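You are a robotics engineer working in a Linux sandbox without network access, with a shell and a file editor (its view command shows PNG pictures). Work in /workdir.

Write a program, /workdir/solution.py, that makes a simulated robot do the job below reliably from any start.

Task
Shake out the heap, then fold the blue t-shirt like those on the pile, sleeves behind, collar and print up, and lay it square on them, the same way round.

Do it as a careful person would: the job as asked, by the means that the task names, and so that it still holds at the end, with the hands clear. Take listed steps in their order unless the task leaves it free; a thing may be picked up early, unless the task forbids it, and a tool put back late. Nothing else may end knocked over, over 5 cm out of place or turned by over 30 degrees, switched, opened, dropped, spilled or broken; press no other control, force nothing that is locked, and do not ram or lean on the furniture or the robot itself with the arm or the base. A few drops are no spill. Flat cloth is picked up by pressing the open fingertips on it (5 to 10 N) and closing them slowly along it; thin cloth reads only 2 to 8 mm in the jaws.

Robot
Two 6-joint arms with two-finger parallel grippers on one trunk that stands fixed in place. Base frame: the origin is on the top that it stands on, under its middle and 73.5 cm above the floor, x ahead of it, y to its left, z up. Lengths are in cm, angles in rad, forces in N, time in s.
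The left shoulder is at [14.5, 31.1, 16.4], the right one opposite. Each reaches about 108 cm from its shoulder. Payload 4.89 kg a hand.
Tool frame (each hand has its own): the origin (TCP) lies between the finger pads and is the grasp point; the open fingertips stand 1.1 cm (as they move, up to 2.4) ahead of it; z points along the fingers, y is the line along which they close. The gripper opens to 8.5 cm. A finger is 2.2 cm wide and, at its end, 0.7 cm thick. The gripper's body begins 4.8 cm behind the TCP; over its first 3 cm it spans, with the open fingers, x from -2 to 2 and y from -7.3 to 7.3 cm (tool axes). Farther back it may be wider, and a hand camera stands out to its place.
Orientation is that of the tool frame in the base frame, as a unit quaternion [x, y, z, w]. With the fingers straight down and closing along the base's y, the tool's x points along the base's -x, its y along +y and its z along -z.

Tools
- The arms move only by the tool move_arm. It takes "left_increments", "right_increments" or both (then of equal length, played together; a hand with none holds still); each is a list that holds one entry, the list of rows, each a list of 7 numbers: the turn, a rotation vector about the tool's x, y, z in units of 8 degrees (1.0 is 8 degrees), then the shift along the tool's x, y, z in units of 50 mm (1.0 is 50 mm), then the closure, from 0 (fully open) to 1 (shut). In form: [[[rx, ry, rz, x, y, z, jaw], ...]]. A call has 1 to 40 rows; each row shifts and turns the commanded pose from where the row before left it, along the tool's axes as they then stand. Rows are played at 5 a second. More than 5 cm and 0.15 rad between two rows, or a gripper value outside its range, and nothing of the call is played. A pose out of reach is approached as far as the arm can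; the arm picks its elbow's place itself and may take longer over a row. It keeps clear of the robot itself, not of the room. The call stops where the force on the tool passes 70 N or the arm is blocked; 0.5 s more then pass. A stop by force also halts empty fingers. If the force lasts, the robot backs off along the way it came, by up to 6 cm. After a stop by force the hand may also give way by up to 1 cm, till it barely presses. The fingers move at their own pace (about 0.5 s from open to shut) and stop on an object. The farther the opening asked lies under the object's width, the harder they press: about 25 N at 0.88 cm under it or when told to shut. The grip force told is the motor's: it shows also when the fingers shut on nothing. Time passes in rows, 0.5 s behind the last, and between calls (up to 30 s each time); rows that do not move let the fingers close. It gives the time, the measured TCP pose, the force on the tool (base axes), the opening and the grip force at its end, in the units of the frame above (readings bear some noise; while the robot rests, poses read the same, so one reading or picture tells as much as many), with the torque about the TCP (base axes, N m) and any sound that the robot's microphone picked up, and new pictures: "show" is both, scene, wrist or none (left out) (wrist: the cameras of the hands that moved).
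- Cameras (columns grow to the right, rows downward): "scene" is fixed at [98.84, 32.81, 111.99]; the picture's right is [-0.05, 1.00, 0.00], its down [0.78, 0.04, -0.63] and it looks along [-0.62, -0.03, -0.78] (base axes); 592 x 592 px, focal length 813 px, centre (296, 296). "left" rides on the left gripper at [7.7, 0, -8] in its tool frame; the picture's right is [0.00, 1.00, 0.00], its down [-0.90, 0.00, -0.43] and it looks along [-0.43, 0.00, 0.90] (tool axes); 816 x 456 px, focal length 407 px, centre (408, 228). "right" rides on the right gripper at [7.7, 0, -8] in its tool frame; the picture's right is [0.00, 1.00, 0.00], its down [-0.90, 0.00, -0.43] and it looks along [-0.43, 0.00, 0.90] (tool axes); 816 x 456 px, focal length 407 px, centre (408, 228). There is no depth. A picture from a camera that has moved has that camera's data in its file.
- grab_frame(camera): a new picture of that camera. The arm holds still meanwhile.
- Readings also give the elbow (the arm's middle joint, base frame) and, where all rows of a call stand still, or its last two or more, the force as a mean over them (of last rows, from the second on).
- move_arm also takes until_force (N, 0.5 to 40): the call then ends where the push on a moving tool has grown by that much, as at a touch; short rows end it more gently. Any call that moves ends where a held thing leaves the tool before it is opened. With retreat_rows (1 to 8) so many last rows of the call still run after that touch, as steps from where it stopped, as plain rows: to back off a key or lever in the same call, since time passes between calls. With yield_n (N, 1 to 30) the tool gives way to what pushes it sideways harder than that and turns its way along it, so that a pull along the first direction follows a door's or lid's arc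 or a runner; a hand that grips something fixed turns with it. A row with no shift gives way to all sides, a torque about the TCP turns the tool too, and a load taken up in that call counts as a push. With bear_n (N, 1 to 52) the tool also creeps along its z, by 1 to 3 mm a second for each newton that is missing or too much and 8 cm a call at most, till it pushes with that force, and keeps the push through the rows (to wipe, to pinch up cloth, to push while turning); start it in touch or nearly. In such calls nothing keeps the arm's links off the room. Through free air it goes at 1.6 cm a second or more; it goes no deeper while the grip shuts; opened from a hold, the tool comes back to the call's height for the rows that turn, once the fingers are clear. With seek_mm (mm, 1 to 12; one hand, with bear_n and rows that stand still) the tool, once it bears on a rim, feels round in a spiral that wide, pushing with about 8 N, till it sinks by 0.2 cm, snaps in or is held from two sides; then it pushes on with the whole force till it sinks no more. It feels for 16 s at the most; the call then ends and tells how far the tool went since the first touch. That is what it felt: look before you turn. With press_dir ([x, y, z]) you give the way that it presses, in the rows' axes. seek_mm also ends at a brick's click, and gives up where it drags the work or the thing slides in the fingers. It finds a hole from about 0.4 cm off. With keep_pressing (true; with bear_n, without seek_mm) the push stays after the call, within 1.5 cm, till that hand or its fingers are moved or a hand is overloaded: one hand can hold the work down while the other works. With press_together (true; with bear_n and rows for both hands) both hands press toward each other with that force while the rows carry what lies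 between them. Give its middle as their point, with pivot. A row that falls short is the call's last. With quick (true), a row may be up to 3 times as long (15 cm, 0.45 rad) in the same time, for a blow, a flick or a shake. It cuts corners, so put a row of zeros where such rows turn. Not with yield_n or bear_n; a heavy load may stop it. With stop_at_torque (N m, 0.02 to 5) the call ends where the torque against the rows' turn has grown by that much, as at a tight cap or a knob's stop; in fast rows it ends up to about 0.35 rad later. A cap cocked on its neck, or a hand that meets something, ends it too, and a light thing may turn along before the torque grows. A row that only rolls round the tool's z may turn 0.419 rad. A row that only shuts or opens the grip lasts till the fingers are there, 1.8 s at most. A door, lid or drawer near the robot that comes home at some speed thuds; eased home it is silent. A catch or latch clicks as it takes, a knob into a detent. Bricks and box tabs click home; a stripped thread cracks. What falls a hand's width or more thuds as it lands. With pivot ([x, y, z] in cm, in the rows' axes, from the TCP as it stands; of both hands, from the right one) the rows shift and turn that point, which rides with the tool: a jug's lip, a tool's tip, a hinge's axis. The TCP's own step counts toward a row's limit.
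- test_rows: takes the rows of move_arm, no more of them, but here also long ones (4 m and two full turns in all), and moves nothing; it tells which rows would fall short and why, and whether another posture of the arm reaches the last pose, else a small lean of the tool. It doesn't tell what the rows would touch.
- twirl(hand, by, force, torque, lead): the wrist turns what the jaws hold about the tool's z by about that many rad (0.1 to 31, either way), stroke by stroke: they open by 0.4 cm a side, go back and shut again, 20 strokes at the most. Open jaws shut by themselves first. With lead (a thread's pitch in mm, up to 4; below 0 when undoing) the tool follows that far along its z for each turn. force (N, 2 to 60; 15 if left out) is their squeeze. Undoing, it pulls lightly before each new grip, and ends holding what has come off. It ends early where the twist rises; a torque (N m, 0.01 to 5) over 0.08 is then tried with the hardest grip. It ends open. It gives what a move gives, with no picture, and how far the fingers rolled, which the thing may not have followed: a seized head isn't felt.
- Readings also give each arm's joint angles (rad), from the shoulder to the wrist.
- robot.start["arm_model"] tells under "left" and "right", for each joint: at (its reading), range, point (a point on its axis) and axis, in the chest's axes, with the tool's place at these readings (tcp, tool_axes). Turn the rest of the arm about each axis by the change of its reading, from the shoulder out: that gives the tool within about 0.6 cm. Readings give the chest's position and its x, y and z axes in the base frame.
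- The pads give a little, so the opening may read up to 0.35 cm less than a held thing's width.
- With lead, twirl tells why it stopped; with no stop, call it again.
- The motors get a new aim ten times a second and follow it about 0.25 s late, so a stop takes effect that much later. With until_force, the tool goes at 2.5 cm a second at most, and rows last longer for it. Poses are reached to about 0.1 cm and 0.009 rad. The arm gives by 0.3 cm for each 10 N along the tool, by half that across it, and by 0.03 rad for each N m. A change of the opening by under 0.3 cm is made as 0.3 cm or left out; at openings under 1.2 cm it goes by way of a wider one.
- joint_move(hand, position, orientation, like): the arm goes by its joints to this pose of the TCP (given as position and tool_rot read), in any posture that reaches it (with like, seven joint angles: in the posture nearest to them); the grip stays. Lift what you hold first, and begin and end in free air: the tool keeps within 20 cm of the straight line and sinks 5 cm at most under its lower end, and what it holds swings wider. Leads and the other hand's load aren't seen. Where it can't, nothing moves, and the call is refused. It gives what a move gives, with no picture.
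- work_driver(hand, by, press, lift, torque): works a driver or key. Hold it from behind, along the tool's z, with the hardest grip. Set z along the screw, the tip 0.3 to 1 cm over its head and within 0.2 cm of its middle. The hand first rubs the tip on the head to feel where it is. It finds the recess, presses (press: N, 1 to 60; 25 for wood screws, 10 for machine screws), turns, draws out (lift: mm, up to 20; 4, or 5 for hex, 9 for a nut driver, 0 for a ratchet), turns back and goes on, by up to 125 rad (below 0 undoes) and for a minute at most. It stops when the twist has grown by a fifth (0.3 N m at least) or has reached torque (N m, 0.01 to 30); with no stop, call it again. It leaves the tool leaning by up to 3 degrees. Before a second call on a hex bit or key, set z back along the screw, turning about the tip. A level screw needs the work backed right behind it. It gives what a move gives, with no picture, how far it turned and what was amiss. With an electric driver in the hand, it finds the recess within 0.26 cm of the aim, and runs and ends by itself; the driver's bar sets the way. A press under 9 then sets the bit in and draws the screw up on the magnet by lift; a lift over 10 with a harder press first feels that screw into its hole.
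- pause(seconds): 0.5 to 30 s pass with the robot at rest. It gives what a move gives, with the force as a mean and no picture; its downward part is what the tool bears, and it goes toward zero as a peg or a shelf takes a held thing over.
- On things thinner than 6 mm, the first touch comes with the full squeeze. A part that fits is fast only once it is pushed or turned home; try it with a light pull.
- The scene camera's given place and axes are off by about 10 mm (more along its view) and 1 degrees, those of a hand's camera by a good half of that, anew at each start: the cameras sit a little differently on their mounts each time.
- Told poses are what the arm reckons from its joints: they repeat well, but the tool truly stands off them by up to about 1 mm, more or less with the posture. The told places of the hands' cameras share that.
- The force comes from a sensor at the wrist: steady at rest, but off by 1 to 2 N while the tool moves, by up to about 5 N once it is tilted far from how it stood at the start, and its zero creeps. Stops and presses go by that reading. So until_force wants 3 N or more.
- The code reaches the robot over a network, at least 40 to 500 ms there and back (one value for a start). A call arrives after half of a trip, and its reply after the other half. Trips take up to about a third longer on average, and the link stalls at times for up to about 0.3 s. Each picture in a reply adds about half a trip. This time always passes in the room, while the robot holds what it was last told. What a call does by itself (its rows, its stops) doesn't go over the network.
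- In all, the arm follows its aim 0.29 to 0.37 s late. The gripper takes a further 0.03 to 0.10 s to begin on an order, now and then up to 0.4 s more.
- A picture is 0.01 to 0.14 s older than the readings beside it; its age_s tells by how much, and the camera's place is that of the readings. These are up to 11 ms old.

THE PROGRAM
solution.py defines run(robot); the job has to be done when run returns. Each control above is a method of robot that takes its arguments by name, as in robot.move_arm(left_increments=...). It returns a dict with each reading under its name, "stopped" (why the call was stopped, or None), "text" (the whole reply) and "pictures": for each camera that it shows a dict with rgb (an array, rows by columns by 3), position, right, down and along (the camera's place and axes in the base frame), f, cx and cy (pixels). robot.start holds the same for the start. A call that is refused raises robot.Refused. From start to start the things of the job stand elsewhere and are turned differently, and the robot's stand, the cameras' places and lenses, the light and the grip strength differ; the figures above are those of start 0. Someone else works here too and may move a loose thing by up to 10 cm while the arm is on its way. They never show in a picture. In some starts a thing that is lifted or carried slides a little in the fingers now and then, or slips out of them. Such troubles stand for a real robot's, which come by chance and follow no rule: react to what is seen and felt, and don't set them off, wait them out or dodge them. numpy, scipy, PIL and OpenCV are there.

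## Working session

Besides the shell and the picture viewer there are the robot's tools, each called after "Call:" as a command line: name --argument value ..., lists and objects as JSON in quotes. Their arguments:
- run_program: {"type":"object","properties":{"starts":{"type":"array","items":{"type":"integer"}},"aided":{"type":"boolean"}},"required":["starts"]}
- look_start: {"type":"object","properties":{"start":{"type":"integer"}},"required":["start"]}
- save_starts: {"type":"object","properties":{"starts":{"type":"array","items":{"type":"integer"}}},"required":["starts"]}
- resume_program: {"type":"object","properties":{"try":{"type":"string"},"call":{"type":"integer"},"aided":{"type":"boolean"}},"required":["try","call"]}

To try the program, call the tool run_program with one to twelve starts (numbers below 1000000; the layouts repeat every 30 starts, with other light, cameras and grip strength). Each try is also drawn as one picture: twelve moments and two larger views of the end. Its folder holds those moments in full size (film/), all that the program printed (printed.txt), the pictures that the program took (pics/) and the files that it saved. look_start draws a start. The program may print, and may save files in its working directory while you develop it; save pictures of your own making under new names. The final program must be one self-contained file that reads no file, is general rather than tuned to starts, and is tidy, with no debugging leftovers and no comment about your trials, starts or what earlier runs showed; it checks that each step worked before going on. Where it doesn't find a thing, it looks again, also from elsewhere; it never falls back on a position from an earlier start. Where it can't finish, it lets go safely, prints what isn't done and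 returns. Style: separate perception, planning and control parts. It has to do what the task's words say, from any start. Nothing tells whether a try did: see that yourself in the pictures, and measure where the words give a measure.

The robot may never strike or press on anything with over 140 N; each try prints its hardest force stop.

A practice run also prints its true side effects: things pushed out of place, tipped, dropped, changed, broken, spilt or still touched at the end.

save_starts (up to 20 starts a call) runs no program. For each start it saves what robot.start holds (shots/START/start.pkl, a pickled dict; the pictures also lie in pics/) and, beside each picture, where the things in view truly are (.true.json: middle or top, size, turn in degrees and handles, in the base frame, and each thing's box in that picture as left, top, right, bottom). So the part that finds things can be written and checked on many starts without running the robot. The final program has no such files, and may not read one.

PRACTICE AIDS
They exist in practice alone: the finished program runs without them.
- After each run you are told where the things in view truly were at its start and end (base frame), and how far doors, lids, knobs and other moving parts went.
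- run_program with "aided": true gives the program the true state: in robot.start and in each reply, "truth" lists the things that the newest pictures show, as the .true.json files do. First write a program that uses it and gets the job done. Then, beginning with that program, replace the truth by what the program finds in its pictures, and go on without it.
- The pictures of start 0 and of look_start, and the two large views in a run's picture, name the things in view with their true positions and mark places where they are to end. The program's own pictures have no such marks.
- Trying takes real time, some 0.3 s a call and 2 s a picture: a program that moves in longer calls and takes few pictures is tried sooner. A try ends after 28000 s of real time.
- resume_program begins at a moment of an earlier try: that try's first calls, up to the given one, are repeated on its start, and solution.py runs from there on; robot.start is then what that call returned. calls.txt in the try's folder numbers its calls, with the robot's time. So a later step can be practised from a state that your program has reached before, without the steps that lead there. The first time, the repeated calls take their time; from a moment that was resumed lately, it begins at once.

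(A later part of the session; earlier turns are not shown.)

View /workdir/pics/m.png

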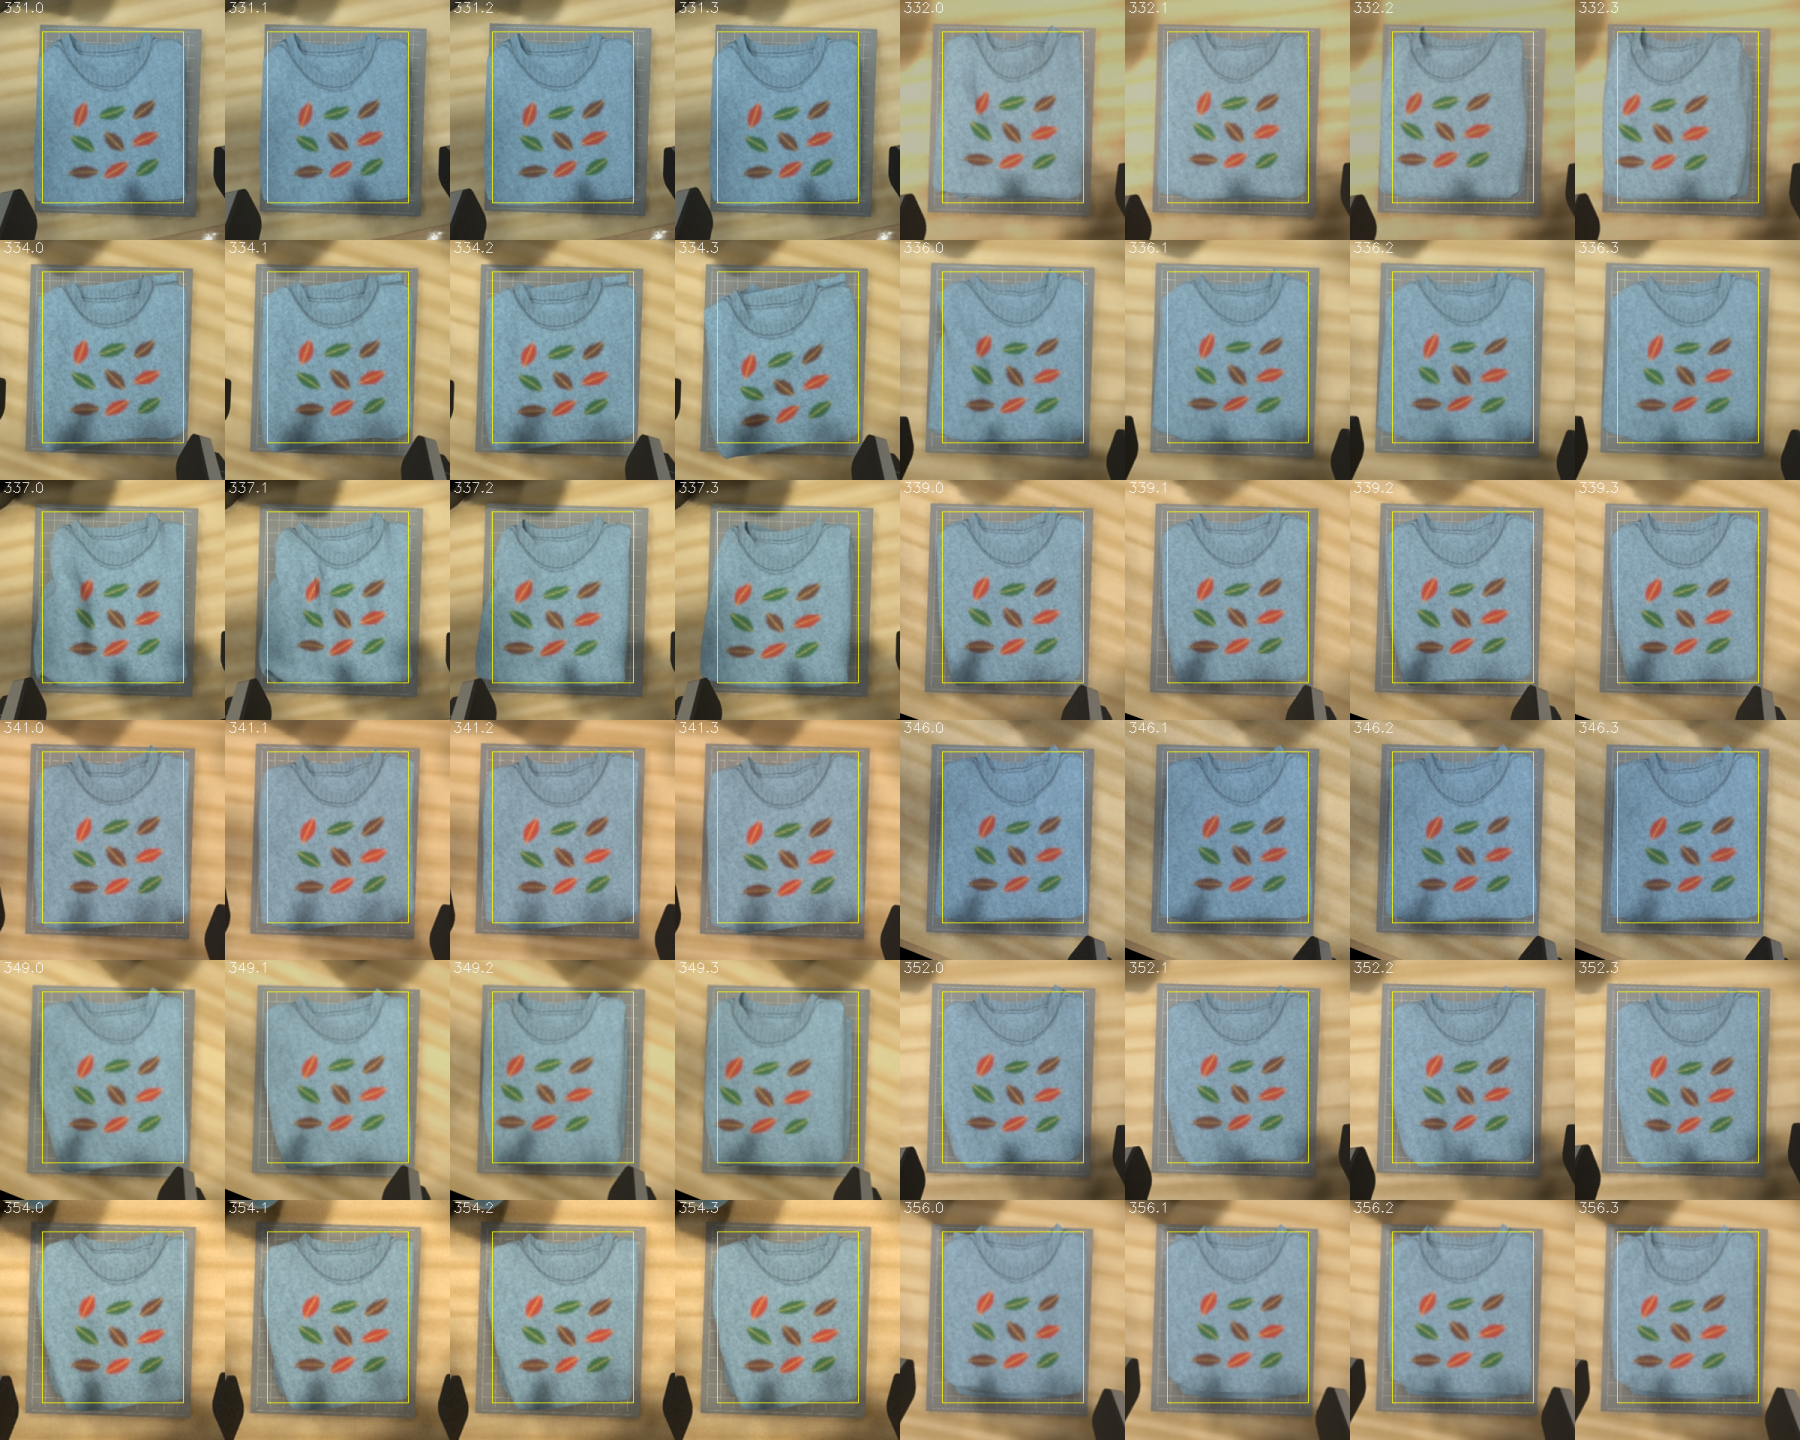

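```bash
cd /workdir; for f in $(grep -l "passed its limit" runs/0[12][0-9]_*/log.txt); do echo "== $f"; grep -B3 -A1 "passed its limit" $f | cut -c1-260; done 2>/dev/null | tail -50; echo; echo "first pinches:"; for f in runs/02[2-9]_*/log.txt; do grep -m1 "^HOLD" $f | tr '\n' ' '; grep -m1 "bear_n" $f | cut -d'|' -f2,3 | cut -c1-130; done | sed 's/HOLD //' | awk '{print}' | grep "'left': (\[1[45]\.\|'left': (\[16\." | sort -t'(' -k3 | head -50
```

```text
== runs/021_start46/log.txt
HOLD {'right': ([32.6, 29.0], 36, [0.0, 0.0]), 'left': ([15.6, 16.6], 36, [16.0, 12.0])}
#16 move_arm 14 ['quick'] t=24.3 wall=33 | [15.0, 16.2, 6.1] F[0.9, 0.0, 0.4] w3.04 g0.0 | [32.5, 29.0, 6.3] F[0.0, -0.1, 0.4] w2.99 g0.0
#17 move_arm 2 [] t=25.6 wall=39 | [15.0, 16.1, 2.6] F[0.2, 0.1, 0.5] w3.04 g0.3 | [32.6, 29.0, 2.8] F[0.5, -0.6, 0.4] w2.99 g0.0
#18 move_arm 10 ['bear_n'] t=28.4 wall=73 | [15.0, 16.0, 2.6] F[0.0, -0.1, 1.2] w0.32 g33.6 | [32.6, 29.1, 2.7] F[0.2, 0.0, 1.4] w0.27 g36.9 STOP stopped in row 6 (left hand): the force on the tool passed its limit at 70 N (the readings are from after the 
#19 move_arm 4 [] t=30.0 wall=95 | [15.0, 16.1, 3.2] F[0.7, -0.1, -0.4] w0.32 g33.3 | [32.6, 29.1, 3.2] F[-0.1, 0.1, -0.4] w0.27 g36.7
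== runs/023_start54/log.txt
HOLD {'right': ([32.6, 29.2], 36, [0.0, 0.0]), 'left': ([15.6, 17.0], 36, [16.0, 12.0])}
#18 move_arm 14 ['quick'] t=29.2 wall=45 | [14.9, 16.6, 6.2] F[0.8, 0.1, 0.6] w3.04 g0.0 | [32.6, 29.1, 6.3] F[0.1, 0.6, 0.0] w3.01 g0.0
#19 move_arm 2 [] t=30.7 wall=51 | [15.0, 16.6, 2.6] F[0.9, 0.9, 1.2] w3.04 g0.0 | [32.6, 29.2, 2.8] F[0.0, 0.4, 0.6] w3.01 g0.2
#20 move_arm 10 ['bear_n'] t=32.2 wall=66 | [15.0, 16.5, 2.7] F[-5.0, 1.0, 15.5] w1.73 g0.4 | [32.6, 29.3, 2.7] F[-0.7, 1.3, 2.4] w1.73 g0.2 STOP stopped in row 3 (left hand): the force on the tool passed its limit at 70 N (the readings are from after the 
#21 move_arm 4 [] t=34.0 wall=97 | [15.0, 16.5, 3.3] F[1.0, 0.1, 0.5] w0.52 g8.0 | [32.6, 29.3, 3.2] F[0.0, 0.5, -0.4] w0.29 g43.6
== runs/025_start68/log.txt
HOLD {'right': ([33.0, 29.2], 35, [0.0, 0.0]), 'left': ([15.4, 16.8], 35, [16.0, 12.0])}
#18 move_arm 14 ['quick'] t=22.0 wall=41 | [14.8, 16.5, 6.2] F[1.6, 1.6, 1.2] w3.03 g0.1 | [32.9, 29.3, 6.4] F[-0.4, -0.1, 0.0] w3.0 g0.0
#19 move_arm 2 [] t=23.1 wall=45 | [14.8, 16.3, 2.6] F[1.4, 1.4, 1.3] w3.03 g0.0 | [33.0, 29.2, 2.8] F[-0.5, 0.0, 0.5] w3.0 g0.0
#20 move_arm 10 ['bear_n'] t=25.6 wall=78 | [14.8, 16.3, 2.7] F[1.3, 0.8, 2.0] w0.39 g20.7 | [33.0, 29.3, 2.7] F[-0.5, -0.2, 2.1] w0.27 g14.9 STOP stopped in row 5 (left hand): the force on the tool passed its limit at 70 N (the readings are from after the 
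#21 move_arm 4 [] t=27.0 wall=105 | [14.8, 16.3, 3.2] F[1.3, 1.8, 0.6] w0.39 g20.9 | [33.0, 29.3, 3.2] F[0.1, -0.4, 0.0] w0.27 g15.2
== runs/029_start349/log.txt
HOLD {'right': ([32.8, 29.2], 37, [0.0, 0.0]), 'left': ([15.8, 16.6], 37, [16.0, 12.0])}
#18 move_arm 14 ['quick'] t=23.6 wall=42 | [15.2, 16.3, 6.1] F[-0.4, 0.2, -1.3] w3.04 g0.0 | [32.7, 29.0, 6.1] F[0.1, 0.6, 0.0] w3.01 g0.1
#19 move_arm 2 [] t=24.8 wall=46 | [15.2, 16.1, 2.7] F[-0.3, 0.2, -0.5] w3.04 g0.0 | [32.9, 29.2, 2.8] F[0.5, 0.3, -0.2] w3.01 g0.1
#20 move_arm 10 ['bear_n'] t=27.1 wall=70 | [15.2, 16.1, 2.6] F[0.2, 0.0, -0.1] w0.32 g36.1 | [32.9, 29.3, 2.6] F[-0.9, 0.3, 2.4] w0.26 g41.6 STOP stopped in row 6 (left hand): the force on the tool passed its limit at 70 N (the readings are from after the 
#21 move_arm 4 [] t=28.6 wall=89 | [15.2, 16.1, 3.2] F[-0.1, 0.1, -2.2] w0.32 g36.1 | [32.9, 29.3, 3.2] F[-0.4, 0.4, 0.2] w0.26 g41.6

first pinches:
{'right': ([32.8, 29.2], 36, [0.0, 0.0]), 'left': ([15.4, 16.6], 36, [16.0, 12.0])}  [14.8, 16.1, 2.6] F[-1.4, 1.7, 7.4] w0.36 g3.8 | [32.8, 29.3, 2.6] F[-0.6, 1.1, 6.1] w0.33 g4.8
{'right': ([32.8, 29.2], 36, [0.0, 0.0]), 'left': ([15.4, 16.6], 36, [16.0, 12.0])}  [14.8, 16.1, 2.7] F[-0.1, 1.2, 7.4] w0.28 g40.6 | [32.9, 29.3, 2.6] F[1.2, 0.7, 7.2] w0.28 g42.7
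{'right': ([32.6, 29.4], 37, [0.0, 0.0]), 'left': ([15.4, 16.6], 37, [16.0, 12.0])}  [14.8, 16.1, 2.6] F[-1.7, 0.5, 7.2] w0.28 g31.5 | [32.6, 29.5, 2.6] F[-1.1, 0.9, 6.6] w0.32 g38.3
{'right': ([32.8, 29.0], 35, [0.0, 0.0]), 'left': ([15.4, 16.8], 35, [16.0, 11.0])}  [14.8, 16.3, 2.6] F[-0.2, 1.4, 7.5] w0.36 g23.1 | [32.8, 29.1, 2.6] F[-1.1, 0.5, 6.1] w0.24 g15.6
{'right': ([33.0, 29.2], 35, [0.0, 0.0]), 'left': ([15.4, 16.8], 35, [16.0, 12.0])}  [14.8, 16.3, 2.7] F[1.3, 0.8, 2.0] w0.39 g20.7 | [33.0, 29.3, 2.7] F[-0.5, -0.2, 2.1] w0.27 g14.9 STOP stopped in row 5 (left han
{'right': ([32.2, 30.0], 38, [0.0, 0.0]), 'left': ([15.4, 16.8], 38, [8.0, 6.0])}  [15.1, 16.5, 2.6] F[-0.2, -0.6, 6.1] w0.44 g29.4 | [32.2, 30.1, 2.7] F[1.0, 0.8, 6.9] w0.32 g28.5
{'right': ([33.0, 29.0], 36, [0.0, 0.0]), 'left': ([15.6, 16.4], 36, [16.0, 12.0])}  [15.0, 15.9, 2.6] F[-0.2, 2.9, 6.9] w0.28 g21.2 | [33.0, 29.1, 2.6] F[-0.1, 1.7, 7.2] w0.24 g16.5
{'right': ([32.8, 29.0], 36, [0.0, 0.0]), 'left': ([15.6, 16.4], 36, [16.0, 12.0])}  [15.0, 15.9, 2.6] F[-0.3, 0.2, 7.3] w0.31 g11.8 | [32.8, 29.1, 2.6] F[-1.2, 0.2, 7.3] w0.25 g31.0
{'right': ([32.8, 29.0], 36, [0.0, 0.0]), 'left': ([15.6, 16.4], 36, [16.0, 12.0])}  [15.0, 15.9, 2.6] F[0.0, 1.4, 7.1] w0.32 g21.4 | [32.9, 29.2, 2.7] F[-1.9, 0.3, 7.8] w0.24 g18.3
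{'right': ([32.8, 29.2], 36, [0.0, 0.0]), 'left': ([15.6, 16.6], 36, [16.0, 12.0])}  [15.0, 16.1, 2.6] F[-0.3, 0.8, 6.3] w0.36 g18.9 | [32.8, 29.3, 2.6] F[-0.1, 0.7, 7.2] w0.31 g19.5
{'right': ([32.8, 29.0], 36, [0.0, 0.0]), 'left': ([15.6, 16.6], 36, [16.0, 12.0])}  [15.0, 16.1, 2.6] F[-1.8, 0.0, 6.3] w0.33 g33.4 | [32.8, 29.1, 2.6] F[-0.4, 1.3, 6.1] w0.23 g40.8
{'right': ([32.8, 29.0], 36, [0.0, 0.0]), 'left': ([15.6, 16.6], 36, [16.0, 12.0])}  [15.0, 16.1, 2.6] F[0.3, 2.5, 6.7] w0.4 g12.5 | [32.8, 29.1, 2.7] F[-0.9, 0.8, 8.0] w0.23 g19.5
{'right': ([32.6, 29.0], 36, [0.0, 0.0]), 'left': ([15.6, 16.6], 36, [16.0, 12.0])}  [15.0, 16.1, 2.6] F[0.4, 1.3, 7.2] w0.36 g9.1 | [32.6, 29.1, 2.6] F[-0.8, 0.6, 6.5] w0.24 g40.9
{'right': ([32.8, 29.2], 36, [0.0, 0.0]), 'left': ([15.6, 16.6], 36, [16.0, 12.0])}  [15.1, 16.1, 2.6] F[-2.9, 0.5, 6.8] w0.44 g4.1 | [32.8, 29.3, 2.6] F[-0.1, 1.1, 7.0] w0.4 g3.1
{'right': ([32.6, 29.2], 37, [0.0, 0.0]), 'left': ([15.6, 16.6], 37, [16.0, 12.0])}  [14.9, 16.1, 2.6] F[-1.3, 1.0, 7.4] w0.32 g37.2 | [32.7, 29.2, 2.6] F[-0.3, 1.2, 6.3] w0.29 g37.1
{'right': ([32.6, 29.2], 37, [0.0, 0.0]), 'left': ([15.6, 16.6], 37, [16.0, 12.0])}  [15.0, 16.0, 2.6] F[-0.4, 0.8, 6.3] w0.28 g40.8 | [32.7, 29.3, 2.6] F[0.0, 1.0, 6.9] w0.52 g4.8
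{'right': ([32.6, 29.4], 37, [0.0, 0.0]), 'left': ([15.6, 16.6], 37, [16.0, 12.0])}  [15.0, 16.0, 2.6] F[-4.1, -0.4, 6.7] w0.32 g27.8 | [32.6, 29.5, 2.7] F[-0.5, 2.1, 7.7] w0.32 g29.5
{'right': ([32.6, 29.2], 37, [0.0, 0.0]), 'left': ([15.6, 16.6], 37, [16.0, 12.0])}  [15.0, 16.1, 2.6] F[-2.9, 0.7, 7.3] w0.36 g18.7 | [32.7, 29.3, 2.6] F[0.2, 1.5, 6.2] w0.31 g26.9
{'right': ([32.6, 29.2], 37, [0.0, 0.0]), 'left': ([15.6, 16.6], 37, [16.0, 12.0])}  [15.0, 16.1, 2.6] F[0.1, -0.5, 7.8] w0.45 g4.8 | [32.7, 29.3, 2.7] F[-1.6, 0.1, 6.2] w0.49 g3.2
{'right': ([32.6, 29.2], 37, [0.0, 0.0]), 'left': ([15.6, 16.6], 37, [16.0, 12.0])}  [15.1, 16.1, 2.6] F[-1.9, -1.8, 6.6] w0.32 g39.4 | [32.6, 29.3, 2.7] F[-1.2, -1.9, 8.0] w0.32 g31.3
{'right': ([32.4, 29.6], 38, [0.0, 0.0]), 'left': ([15.6, 16.6], 38, [8.0, 6.0])}  [15.3, 16.4, 2.6] F[-1.3, -0.2, 6.5] w0.63 g2.9 | [32.5, 29.7, 2.7] F[-1.0, 0.5, 6.3] w0.36 g18.2
{'right': ([32.8, 29.0], 35, [0.0, 0.0]), 'left': ([15.6, 16.8], 35, [16.0, 12.0])}  [15.0, 16.4, 2.6] F[-4.1, 1.5, 7.2] w0.4 g26.0 | [32.9, 29.1, 2.7] F[-1.7, 0.6, 6.4] w0.24 g19.9
{'right': ([32.4, 29.4], 37, [0.0, 0.0]), 'left': ([15.6, 16.8], 37, [16.0, 12.0])}  [15.0, 16.3, 2.6] F[-3.7, -0.8, 6.2] w0.34 g29.5 | [32.4, 29.5, 2.6] F[0.4, 0.1, 6.7] w0.34 g24.7
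{'right': ([32.6, 29.4], 37, [0.0, 0.0]), 'left': ([15.6, 16.8], 37, [16.0, 12.0])}  [15.1, 16.3, 2.6] F[-1.9, -1.0, 7.0] w0.38 g35.6 | [32.6, 29.4, 2.7] F[-0.5, 1.2, 6.5] w0.35 g22.9
{'right': ([32.6, 29.4], 37, [0.0, 0.0]), 'left': ([15.6, 16.8], 37, [16.0, 12.0])}  [15.1, 16.3, 2.7] F[-2.0, -1.5, 6.4] w0.4 g18.7 | [32.6, 29.6, 2.7] F[-0.8, 0.6, 6.3] w0.36 g18.3
{'right': ([32.4, 29.8], 38, [0.0, 0.0]), 'left': ([15.6, 16.8], 38, [16.0, 12.0])}  [15.1, 16.3, 2.7] F[-0.5, 2.0, 7.7] w0.44 g24.1 | [32.4, 29.9, 2.7] F[-2.1, 0.3, 6.4] w0.32 g29.3
{'right': ([32.4, 30.0], 38, [0.0, 0.0]), 'left': ([15.6, 16.8], 38, [8.0, 6.0])}  [15.3, 16.5, 2.6] F[-0.5, 0.4, 6.8] w0.4 g30.7 | [32.5, 30.0, 2.8] F[-0.5, 1.7, 7.3] w0.29 g39.4
{'right': ([32.8, 29.0], 35, [0.0, 0.0]), 'left': ([15.6, 17.0], 35, [16.0, 11.0])}  [14.9, 16.6, 2.6] F[-0.6, 2.3, 9.0] w0.43 g30.2 | [32.8, 29.0, 2.5] F[0.1, 1.5, 6.9] w0.25 g20.7
{'right': ([32.6, 29.2], 36, [0.0, 0.0]), 'left': ([15.6, 17.0], 36, [16.0, 12.0])}  [15.0, 16.5, 2.7] F[-5.0, 1.0, 15.5] w1.73 g0.4 | [32.6, 29.3, 2.7] F[-0.7, 1.3, 2.4] w1.73 g0.2 STOP stopped in row 3 (left hand
{'right': ([32.8, 28.8], 36, [0.0, 0.0]), 'left': ([15.8, 16.4], 36, [16.0, 12.0])}  [15.2, 15.9, 2.6] F[-0.9, 1.4, 7.6] w0.29 g24.1 | [32.8, 28.8, 2.6] F[-0.6, 1.3, 6.0] w0.23 g23.9
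{'right': ([32.6, 29.0], 36, [0.0, 0.0]), 'left': ([15.8, 16.6], 36, [16.0, 12.0])}  [15.2, 16.1, 2.6] F[-0.8, 0.9, 8.3] w0.4 g16.3 | [32.7, 29.1, 2.6] F[-1.9, 0.8, 7.5] w0.32 g22.6
{'right': ([32.8, 29.0], 36, [0.0, 0.0]), 'left': ([15.8, 16.6], 36, [16.0, 12.0])}  [15.2, 16.1, 2.7] F[-1.9, 1.2, 7.1] w0.33 g28.4 | [32.8, 29.1, 2.6] F[0.4, 0.0, 7.3] w0.23 g41.1
{'right': ([32.8, 29.2], 37, [0.0, 0.0]), 'left': ([15.8, 16.6], 37, [16.0, 12.0])}  [15.2, 16.1, 2.6] F[0.2, 0.0, -0.1] w0.32 g36.1 | [32.9, 29.3, 2.6] F[-0.9, 0.3, 2.4] w0.26 g41.6 STOP stopped in row 6 (left han
{'right': ([32.6, 29.4], 37, [0.0, 0.0]), 'left': ([15.8, 16.8], 37, [16.0, 12.0])}  [15.2, 16.3, 2.6] F[-1.4, -1.3, 6.8] w0.55 g2.7 | [32.6, 29.5, 2.6] F[0.0, 1.0, 6.2] w0.36 g26.8
```

```bash
cd /workdir; cmp solution.py /tmp/sol_028.py && echo same; wc -l solution.py; ls; ls runs 2>/dev/null | tail
```

```text
same
1505 solution.py
dev
pics
runs
shots
solution.py
start0
029_start334
029_start336
029_start337
029_start339
029_start341
029_start346
029_start349
029_start352
029_start354
029_start356
```

```bash
cd /workdir; sed -n 1,520p solution.py
```

```text
"""Shake out a heaped t-shirt, fold it like those on the pile and lay it on them.

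Lengths are in cm and angles in rad, in the robot's base frame.
"""
from contextlib import suppress
from dataclasses import dataclass, replace
from functools import partial
from itertools import combinations, permutations, product

import cv2
import numpy as np
from scipy import ndimage
from scipy.optimize import least_squares
from scipy.spatial.transform import Rotation

HANDS = ("left", "right")
DEG = np.pi / 180
UP = np.array([0.0, 0.0, 1.0])


class Setback(Exception):
    """A step did not work; the job may still be done another way."""


class NoWay(Setback):
    """The arms cannot get there."""


def unit(v):
    v = np.asarray(v, float)
    return v / (np.linalg.norm(v, axis=-1, keepdims=True) + 1e-12)


def wrap(angle):
    return (angle + np.pi) % (2 * np.pi) - np.pi


def heading(v):
    return float(np.arctan2(v[1], v[0]))


def direction(angle):
    return np.array([np.cos(angle), np.sin(angle)])


def across(v):
    """The flat vector v turned a quarter to the left."""
    return np.array([-v[1], v[0]])


def at(xy, z):
    return np.array([xy[0], xy[1], z], float)


def other(hand):
    return "left" if hand == "right" else "right"


# ======================================================================================
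# Perception
# ======================================================================================

CAMERA_PLACE = np.array([7.7, 0.0, -8.0])                                           # in the tool frame
CAMERA_AXES = np.array([[0, 1, 0], [-0.9027, 0, -0.4302], [-0.4302, 0, 0.9027]]).T  # right, down, along
OPEN_FINGERTIPS = np.array([[1.4, -3.8, 1.1], [1.4, 3.8, 1.1]])                     # their corners, with a margin
MOUNT_SPREAD = np.array([0.6, 0.6, 0.6, 0.012, 0.012, 0.012])                       # of a camera's place and axes
HEM, SHIRT_LENGTH = 32.0, 45.0       # of the shirt when it lies flat
PRINT_RISE = 0.8                     # how much nearer to the collar end its print lies than the pile's
SMOOTH_HEIGHT = 3.3                  # how high it stands on the pile at most, when folded and smooth
BACK_LIMIT = -24.0                   # the arms stay in front of this
SCALE = 5                            # cells of a top view in a cm
CORNER = np.array([-4.0, -72.0])     # where its first cell lies
CELLS = np.stack(np.mgrid[:76 * SCALE, :156 * SCALE], -1) / SCALE + CORNER


@dataclass
class Room:
    """The table's front edge and the walls behind and left of the robot."""
    front: float
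    left: float
    back: float


class Picture:
    """A picture with its camera; mount is the error of the camera's told place and axes."""

    def __init__(self, data, mount=np.zeros(6)):
        self.data = data
        axes = np.column_stack([data["right"], data["down"], data["along"]])
        self.place = np.asarray(data["position"], float) + axes @ mount[:3]
        self.axes = axes @ Rotation.from_rotvec(mount[3:]).as_matrix()
        self.f, self.centre = data["f"], np.array([data["cx"], data["cy"]]) - 0.5
        fingertips = (OPEN_FINGERTIPS - CAMERA_PLACE) @ CAMERA_AXES - mount[:3]
        self.fingertips = self.f * fingertips[:, :2] / fingertips[:, 2:] + self.centre

    def pixels(self, points):
        local = (points - self.place) @ self.axes
        return self.f * local[..., :2] / np.maximum(local[..., 2:], 1e-3) + self.centre

    def on_level(self, pixels, z):
        """Where the rays through these pixels meet the level z."""
        flat = (np.asarray(pixels, float) - self.centre) / self.f
        rays = np.concatenate([flat, np.ones_like(flat[..., :1])], -1) @ self.axes.T
        return (self.place + rays * (z - self.place[2]) / rays[..., 2:])[..., :2]

    def redrawn(self, points):
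        """The picture's colours at a grid of points in space, and which of them it shows."""
        rgb = np.asarray(self.data["rgb"], np.float32)
        pixels = self.pixels(points).astype(np.float32)
        shown = (pixels > 1).all(-1) & (pixels < np.array(rgb.shape[1::-1]) - 2).all(-1)
        return cv2.remap(cv2.GaussianBlur(rgb, (0, 0), 0.6), pixels, None, cv2.INTER_LINEAR), shown


def blueness(rgb):
    """High on the shirts, low on wood and print, and much the same in light and shade."""
    return np.log((2 * rgb[..., 2] + 16) / (rgb[..., 0] + rgb[..., 1] + 16))


def disc(radius):
    size = 2 * int(round(radius * SCALE)) + 1
    return cv2.getStructuringElement(cv2.MORPH_ELLIPSE, (size, size))


def opened(mask, radius):
    return cv2.morphologyEx(mask.astype(np.uint8), cv2.MORPH_OPEN, disc(radius)) > 0


def grown(mask, radius):
    return cv2.dilate(mask.astype(np.uint8), disc(radius)) > 0


def pieces(mask, least):
    """The connected parts of a mask with at least that area, the largest first."""
    labels = ndimage.label(mask)[0]
    areas = np.bincount(labels.ravel())[1:] / SCALE ** 2
    return [labels == k + 1 for k in np.argsort(-areas) if areas[k] >= least]


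def sample(field, points):
    """A top view's values at these places."""
    cells = np.moveaxis((np.asarray(points, float) - CORNER) * SCALE, -1, 0)
    return ndimage.map_coordinates(field, cells.reshape(2, -1), order=1, mode="nearest").reshape(cells.shape[1:])


class TopView:
    """A hand's picture redrawn as a top view of the level z; blue is 0 on the table and 1 on cloth."""

    def __init__(self, picture, z):
        points = np.dstack([CELLS, np.full(CELLS.shape[:2], z)])
        self.picture, self.z = picture, z
        self.rgb, shown = picture.redrawn(points)
        columns, rows = np.moveaxis(picture.pixels(points), -1, 0)
        (left, tips), (right, _) = picture.fingertips
        self.shown = shown & ((rows < tips) | ((columns > left) & (columns < right)))
        for base, height in product(BASES.values(), np.linspace(0, SHOULDER_Z + 6, 4)):
            reach = 7.5 if height < SHOULDER_Z / 2 else 9 + SIDESTEP
            around = self.on_level(height) - base
            self.shown &= (np.linalg.norm(around, axis=-1) > reach) | (around[..., 0] > 9)
        blue = cv2.GaussianBlur(blueness(self.rgb), (0, 0), 0.8)
        values = blue[self.shown & (CELLS[..., 0] > 10) & (CELLS[..., 0] < 50)]
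        table, most = np.percentile(values, [20, 98])
        contrast = np.median(values[values > table + 0.8 * (most - table)]) - table
        self.blue = (blue - table) / max(contrast, 0.4)

    def on_level(self, z):
        """Where the ray to each cell passes the level z."""
        eye = self.picture.place
        return eye[:2] + (CELLS - eye[:2]) * (eye[2] - z) / (eye[2] - self.z)

    def cloth(self):
        """The cells that show cloth, with the print filled in."""
        sure = opened(self.shown & (self.blue > 0.8), 0.4)
        return ndimage.binary_fill_holes(sure | (grown(sure, 0.2) & (self.blue > 0.5)))

    def marks(self, mask):
        """The patches of print within a mask of cloth: the place, strength of colour and area of each."""
        inside = cv2.erode(mask.astype(np.uint8), disc(0.6)) > 0
        if not inside.any():
            return np.zeros((0, 4))
        lack = np.where(inside, np.median(self.blue[inside]) - self.blue, 0)
        marks = []
        for patch in pieces(lack > 0.2, 0.7):
            weights = lack[patch] - 0.2
            if patch.sum() < 12 * SCALE ** 2 and weights.max() > 0.1:
                marks.append([*np.average(CELLS[patch], 0, weights), lack[patch].max(), patch.sum() / SCALE ** 2])
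        return np.array(marks).reshape(-1, 4)


class Blob:
    """A piece of cloth as it shows from above."""

    def __init__(self, mask):
        self.mask, self.points = mask, CELLS[mask]
        self.centre = self.points.mean(0)
        inside, outside = (cv2.distanceTransform(m.astype(np.uint8), cv2.DIST_L2, 5) for m in (mask, ~mask))
        self.depth = (inside - outside - np.where(mask, 0.5, -0.5)) / SCALE       # how far inside the outline

    def nearest(self, point, margin):
        """The nearest place that lies that far inside."""
        points = CELLS[self.depth >= min(margin, self.depth.max())]
        return points[np.argmin(np.linalg.norm(points - point, axis=1))]

    def edge(self, start, way):
        """Where a line from start leaves the cloth."""
        line = start + np.arange(0, 70, 0.1)[:, None] * way
        return line[np.argmax(sample(self.depth, line) < 0)]


@dataclass
class Frame:
    """A place and heading on the table; its first axis runs down a shirt, from the collar on."""
    origin: np.ndarray
    angle: float

    @property
    def axes(self):
        return np.array([direction(self.angle), across(direction(self.angle))])

    def outer(self, local):
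        return self.origin + np.asarray(local, float) @ self.axes

    def inner(self, points):
        return (np.asarray(points, float) - self.origin) @ self.axes.T


@dataclass
class Match:
    """A known print as found among marks: its frame, the pairs (known, found) and their mean misfit."""
    frame: Frame
    pairs: np.ndarray
    misfit: float


def match_print(known, marks):
    """The best way to lay the known print on the marks, or None."""
    if len(marks) < 4:
        return None
    a, b = known[:, 0] + 1j * known[:, 1], marks[:, 0] + 1j * marks[:, 1]
    i, j, k, m = np.array([(*p, *q) for p in combinations(range(len(a)), 2) for q in permutations(range(len(b)), 2)]).T
    alike = np.abs(np.abs(a[j] - a[i]) - np.abs(b[m] - b[k])) < 1.2
    if not alike.any():
        return None
    i, j, k, m = i[alike], j[alike], k[alike], m[alike]
    turns = np.exp(1j * np.angle((b[m] - b[k]) / (a[j] - a[i])))
    laid = turns[:, None] * (a - (a[i] + a[j])[:, None] / 2) + (b[k] + b[m])[:, None] / 2
    gaps = np.abs(laid[..., None] - b)
    costs = np.minimum(gaps ** 2 / 2 + (3 * np.log(known[:, 2:3] / marks[:, 2])) ** 2, 1.5).min(-1).sum(-1)
    gaps = gaps[np.argmin(costs)]
    pairs = np.array([(n, row.argmin()) for n, row in enumerate(gaps) if row.min() < 1.4])
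    if len(pairs) < 4:
        return None
    a, b = a[pairs[:, 0]], b[pairs[:, 1]]
    turn = np.exp(1j * np.angle(((b - b.mean()) * (a - a.mean()).conj()).sum()))
    origin = b.mean() - turn * a.mean()
    return Match(Frame(np.array([origin.real, origin.imag]), float(np.angle(turn))), pairs,
                 float(np.abs(turn * a + origin - b).mean()))


@dataclass
class Pile:
    """The folded shirts: their middle and heading, half their length and width, their top, and their print."""
    frame: Frame
    half: np.ndarray
    top: float
    marks: np.ndarray

    def covers(self, points, margin):
        return (np.abs(self.frame.inner(points)) < self.half + margin).all(-1)


def printed_cloth(view):
    """The piece of cloth in view that shows the most print, and the print's marks."""
    found = [(mask, view.marks(mask)) for mask in pieces(view.cloth(), 100)]
    return max(found, key=lambda piece: len(piece[1]), default=(None, []))


def find_pile(view):
    """The pile as a box round a printed piece of cloth; the print lies off its middle, away from the collar."""
    mask, marks = printed_cloth(view)
    if len(marks) < 6:
        return None
    points = CELLS[opened(mask, 1.0)]
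    angle = heading(marks[:, :2].mean(0) - points.mean(0))
    frames = [Frame(points.mean(0), angle + turn) for turn in np.arange(-45, 45, 0.5) * DEG]
    frame = min(frames, key=lambda f: np.ptp(np.percentile(f.inner(points[::3]), [1, 99], axis=0), axis=0).prod())
    places = marks[:, 0] + 1j * marks[:, 1]
    steps = (places[:, None] - places)[np.triu_indices(len(places), 1)]
    steps = steps[np.abs(steps) < 1.3 * np.abs(steps).min()]
    askew = wrap(np.angle((steps ** 4).sum()) - 4 * frame.angle) / 4          # the print's rows run square to the shirt
    frame = Frame(frame.origin, frame.angle + (askew if abs(askew) < 5 * DEG else 0))
    low, high = np.percentile(frame.inner(points), [0.05, 99.95], axis=0)
    frame = Frame(frame.outer((low + high) / 2), frame.angle)
    return Pile(frame, (high - low) / 2, view.z, np.column_stack([frame.inner(marks[:, :2]), marks[:, 2:]]))


def calibrate(pictures, pile):
    """The mount error that makes views of the pile's print agree, the print's height and what misfit is left."""
    sightings = []
    for data in pictures:
        view = TopView(Picture(data), pile.top)
        marks = printed_cloth(view)[1]
        match = match_print(pile.marks, marks)
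        if match is not None and len(match.pairs) >= 6:
            found = np.array([at(mark, view.z) for mark in marks[match.pairs[:, 1]]])
            sightings.append((data, match.pairs[:, 0], view.picture.pixels(found)))
    if len(sightings) < 3:
        return None

    def errors(guess):
        mount, top, places = guess[:6], guess[6], guess[7:].reshape(-1, 2)
        misses = [(Picture(data, mount).on_level(pixels, top) - places[which]).ravel()
                  for data, which, pixels in sightings]
        return np.concatenate([*misses, 0.06 * mount / MOUNT_SPREAD])

    fit = least_squares(errors, np.concatenate([np.zeros(6), [pile.top], pile.frame.outer(pile.marks[:, :2]).ravel()]))
    return fit.x[:6], float(fit.x[6]), float(np.sqrt(np.mean(fit.fun[:-6] ** 2)))


def find_room(view):
    """The table's wood gives way to the floor's redder wood in front, and to the pale wall on the left."""
    xs, ys, band = CELLS[:, 0, 0], CELLS[0, :, 1], 2 * SCALE
    redness = np.log((view.rgb[..., 0] + 8) / (view.rgb[..., 1] + 8))
    wood = view.shown & (view.blue < 0.25)
    steps = np.zeros(len(xs))
    for row in np.flatnonzero((xs > 40) & (xs < xs[-band - 1])):
        columns = wood[row - band:row + band].all(0)
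        if columns.sum() > 10 * SCALE:
            steps[row] = np.median(redness[row:row + band, columns].mean(0) - redness[row - band:row, columns].mean(0))
    strip = (xs > 20) & (xs < 40)
    table = wood[strip].mean(0) > 0.3
    if np.abs(steps).max() < 0.03 or not table.any():
        return None
    return Room(float(xs[np.argmax(np.abs(steps))]), float(ys[table].max()), BACK_LIMIT)


class Shirt(Blob):
    """The shirt as it lies on the table; frame is where its print puts the pile's outline, if it shows in full."""

    def __init__(self, view, mask, pile, room):
        super().__init__(mask)
        self.view, self.marks = view, view.marks(mask)
        match = match_print(pile.marks, self.marks)
        whole = match is not None and len(match.pairs) >= len(pile.marks) - 1 and match.misfit < 0.45
        self.frame = match.frame if whole else None
        overhang = grown(mask & (CELLS[..., 0] > room.front - 0.4), 3.5)
        self.cut = grown(mask, 0.6) & ~view.shown & (CELLS[..., 0] < room.front)
        self.on_table = (CELLS[..., 0] < room.front - 1.5) & ~overhang

    def tips(self, inset):
        """The places for a pinch, that far inside the outline, that stand out farthest all the way round."""
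        points = CELLS[self.on_table & (self.depth >= inset)]
        if not len(points):
            return points
        return points[np.unique(np.argmax(points @ direction(np.arange(0, 360, 10) * DEG), axis=0))]

    def reach(self, down, side, way):
        """How far the cloth goes in the print's frame, along one of its axes from the given place."""
        return float(self.frame.inner(self.edge(self.frame.outer([down, side]), way @ self.frame.axes)) @ np.abs(way))


def find_shirt(view, pile, room):
    """The largest piece of cloth beside the pile, or None."""
    mask = view.cloth() & (CELLS[..., 0] > 6) & (CELLS[..., 0] < room.front + 6) & (CELLS[..., 1] < room.left)
    for height in (0, pile.top / 2, pile.top):
        mask &= ~pile.covers(view.on_level(height), 1.2)
    found = pieces(opened(mask, 0.4), 60)
    return Shirt(view, found[0], pile, room) if found else None


def dark_lines(view, mask, fine, wide):
    """How much darker each cell is than the cloth around it; fine and wide are the two scales compared."""
    weight = mask.astype(np.float32)
    light = np.log(view.rgb[..., 2] + 8) * weight
    near, around = (cv2.GaussianBlur(light, (0, 0), s * SCALE) / (cv2.GaussianBlur(weight, (0, 0), s * SCALE) + 1e-4)
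                    for s in (fine, wide))
    return (around - near) * weight


def find_hem(shirt, room, by_shape=True, laid=None):
    """The ends of a straight edge as long as the hem, or None.

    The hem is known by the line of stitches along it, by ending where its corners were just laid or, with
    by_shape, as a square end far from the print. A corner that is folded away is told where it belongs.
    """
    lines = dark_lines(shirt.view, shirt.depth > 0.3, 0.14, 0.5)
    grain = 1.5 * np.median(np.abs(lines[shirt.depth > 1]))
    contour = max(cv2.findContours(shirt.mask.astype(np.uint8), cv2.RETR_EXTERNAL, cv2.CHAIN_APPROX_NONE)[0], key=len)
    corners = cv2.approxPolyDP(contour, 0.7 * SCALE, True)[:, 0, ::-1] / SCALE + CORNER
    best, best_score = None, 0.0
    for a, b in permutations(corners[corners[:, 0] < room.front - 0.8], 2):
        length, along = np.linalg.norm(b - a), unit(b - a)
        if not 0.6 * HEM < length < 1.1 * HEM:
            continue
        inward = across(along)
        grid = (a + np.arange(1.5, length - 1.5, 0.2)[:, None, None] * along
                + np.arange(-3.5, 3.5, 0.1)[:, None] * inward)
        covered = sample(shirt.depth, grid) > 0
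        if covered[:, 0].any() or not covered[:, -1].all():
            continue
        edge = ndimage.gaussian_filter1d(grid[np.arange(len(grid)), covered.argmax(1)], 5, axis=0, mode="nearest")
        band = sample(lines, edge[:, None] + np.arange(0.8, 2.8, 0.1)[:, None] * inward)
        stitched = np.mean(ndimage.uniform_filter1d(band, 10, 0).max(1) > 2.5 * grain)
        widths = np.array([[(shirt.edge((a + b) / 2 + depth * inward, way) - corner) @ way
                            for corner, way in ((a, -along), (b, along))] for depth in (4, 8, 12, 16)])
        trunk = abs(length + widths[2].sum() - HEM) < 3 and np.abs(widths[3] - widths[2]).max() < 1.5
        whole = length > 0.75 * HEM
        square = whole and np.abs(widths[:3]).max() < 3.2 and np.all((shirt.marks[:, :2] - a) @ inward > 15)
        known = whole and laid is not None and all(np.linalg.norm([a, b] - end, axis=1).min() < 5 for end in laid)
        if known or (stitched > 0.7 and (trunk or length > 0.82 * HEM)) or (square and by_shape):
            bulge = np.abs((edge - a) @ inward).mean()
            score = length * (2 + stitched + square + 2 * known) - 2 * np.abs(widths[:3]).sum() - 10 * bulge
            missing = np.where(trunk & (widths[2] > 3.2), widths[2], 0)
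            if score > best_score:
                best, best_score = (a - missing[0] * along, b + missing[1] * along), score
    return best


DOWN, SIDEWAYS = np.array([1.0, 0.0]), np.array([0.0, 1.0])       # in a shirt's frame


def creases(view, mask, frame, pile):
    """The area of creases and of loose edges on the chest, between the collar and the lower fold."""
    local = frame.inner(CELLS)
    plain = cv2.erode(mask.astype(np.uint8), disc(0.6)) > 0
    printed = (np.abs(local - pile.marks[:, :2].mean(0)) < np.ptp(pile.marks[:, :2], axis=0) / 2 + 2.5).all(-1)
    plain &= ~grown(printed & (view.blue < np.median(view.blue[plain]) - 0.13), 0.4)
    chest = (np.abs(local - [3.0, 0]) < pile.half - [4.2, 0.8]).all(-1)
    return sum(piece.sum() for piece in pieces(chest & (dark_lines(view, plain, 0.25, 1.0) > 0.08), 0.5)) / SCALE ** 2


def chest_is_smooth(shirt, pile):
    """Whether the print and the collar show, and neither sleeve has fallen across the chest."""
    if shirt.frame is None or creases(shirt.view, shirt.mask, shirt.frame, pile) > 4:
        return False
    tops = np.array([shirt.reach(0, share * pile.half[1], -DOWN) for share in (-1, -0.5, 0, 0.5, 1)]) + pile.half[0]
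    arms = [sign * shirt.reach(0, 0, sign * SIDEWAYS) for sign in (1, -1)]
    return bool(tops.min() > -2.0 and tops[1:4].max() < 2.7 and tops.max() < 4.2 and min(arms) > HEM / 2 - 2.5)


def lies_flat(shirt, pile):
    """Whether the shirt lies open and face up, with its sides where they belong."""
    if not chest_is_smooth(shirt, pile):
        return False
    sides = np.array([[sign * shirt.reach(pile.half[0] + down, 0, sign * SIDEWAYS) for sign in (1, -1)]
                      for down in (0.5, 3, 5.5)])
    return bool(np.abs(sides - HEM / 2).max() < 1.8)


def lies_halved(shirt, pile):
    """Whether the shirt lies face up with a straight fold where the pile's shirts have theirs."""
    if not chest_is_smooth(shirt, pile):
        return False
    fold = np.array([shirt.reach(0, share * pile.half[1], DOWN) for share in (-1.4, -1, 0, 1, 1.4)]) - pile.half[0]
    under = min(shirt.reach(0, sign * 1.6 * pile.half[1], -DOWN) for sign in (1, -1)) + pile.half[0]
    return bool(fold.min() > -1.2 and fold.max() < 2.6 and np.ptp(fold) < 2.2 and under > -1.5)


def weave(picture, points):
    """The fine pattern of the cloth as the picture shows it at a grid of points, evened out in strength."""
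    light = np.log(picture.redrawn(points)[0].sum(-1) + 20)
    pattern = cv2.GaussianBlur(light, (0, 0), 0.8) - cv2.GaussianBlur(light, (0, 0), 4)
    return pattern / np.sqrt(cv2.GaussianBlur(pattern ** 2, (0, 0), 4) + 1e-5)


class Relief:
    """How high the shirt stands over the pile: at each place, the level on which its pictures agree best."""

    def __init__(self, pictures, pile):
        places = np.stack(np.meshgrid(*(np.arange(-half, half, 0.1) for half in pile.half), indexing="ij"), -1)
        points, levels, agreement = pile.frame.outer(places), np.arange(-1.5, 7, 0.25), []
        for level in levels:
            grid = np.dstack([points, np.full(points.shape[:2], pile.top + level)])
            weaves = [weave(picture, grid) for picture in pictures]
            agreement.append(cv2.GaussianBlur(sum(a * b for a, b in combinations(weaves, 2)), (0, 0), 5))
        heights = ndimage.median_filter(levels[np.argmax(agreement, 0)][::2, ::2], 9)
        inside = (np.abs(places[::2, ::2]) < pile.half - 2.1).all(-1)
        self.places, self.heights = places[::2, ::2][inside], heights[inside]

    def bumps(self):
        """The tops of the parts that stand up, the highest first."""
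        left, bumps = self.heights > SMOOTH_HEIGHT, []
        while left.sum() > SCALE ** 2 and len(bumps) < 3:
            bumps.append(self.places[left][np.argmax(self.heights[left])])
            left &= (np.abs(self.places - bumps[-1]) > [8, 5]).any(-1)
        return bumps


def fault_on_pile(view, relief, pile):
    """What is wrong with the shirt that was laid on the pile, or None."""
    found = pieces(opened(view.cloth(), 0.4), 100)
    if not found:
        return "it does not show"
    mask = max(found, key=lambda piece: pile.covers(CELLS[piece], 0).sum())
    outline = CELLS[opened(mask, 0.8)]
    if not pile.covers(outline, 2.1).all():
        return "it sticks out"
    if np.abs(np.ptp(pile.frame.inner(outline), axis=0) - 2 * pile.half).max() > 3.1:
        return "it is not of the pile's size"
    if (relief.heights < 0.8).sum() > 3 * SCALE ** 2:
        return "it leaves part of the pile bare"
    if (relief.heights > SMOOTH_HEIGHT + 1).sum() > SCALE ** 2:
        return "it bulges"
    marks = view.marks(mask)
    match = match_print(pile.marks, marks)
    if match is None or len(match.pairs) < len(pile.marks):
        return "its print does not show in full"
    shift = pile.frame.inner(match.frame.origin) + [PRINT_RISE, 0]
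    if np.abs(shift).max() > 1.6 or abs(wrap(match.frame.angle - pile.frame.angle)) > 6 * DEG:
        return "it lies askew"
    sizes = marks[match.pairs[:, 1], 3] / pile.marks[match.pairs[:, 0], 3]
    if match.misfit > 0.35 or sizes.min() < 0.6 * np.median(sizes) or creases(view, mask, match.frame, pile) > 2.5:
        return "it is creased"
    return None


def shows_print(picture, left, right):
    """Whether the print of a shirt that hangs by its hem from these two points faces this camera."""
    sideways, down = np.meshgrid(np.arange(-11, 11, 0.25), np.arange(16, 41, 0.25))
    rgb, shown = picture.redrawn((left + right) / 2 + sideways[..., None] * unit(left - right) - down[..., None] * UP)
    if not shown.any():
```

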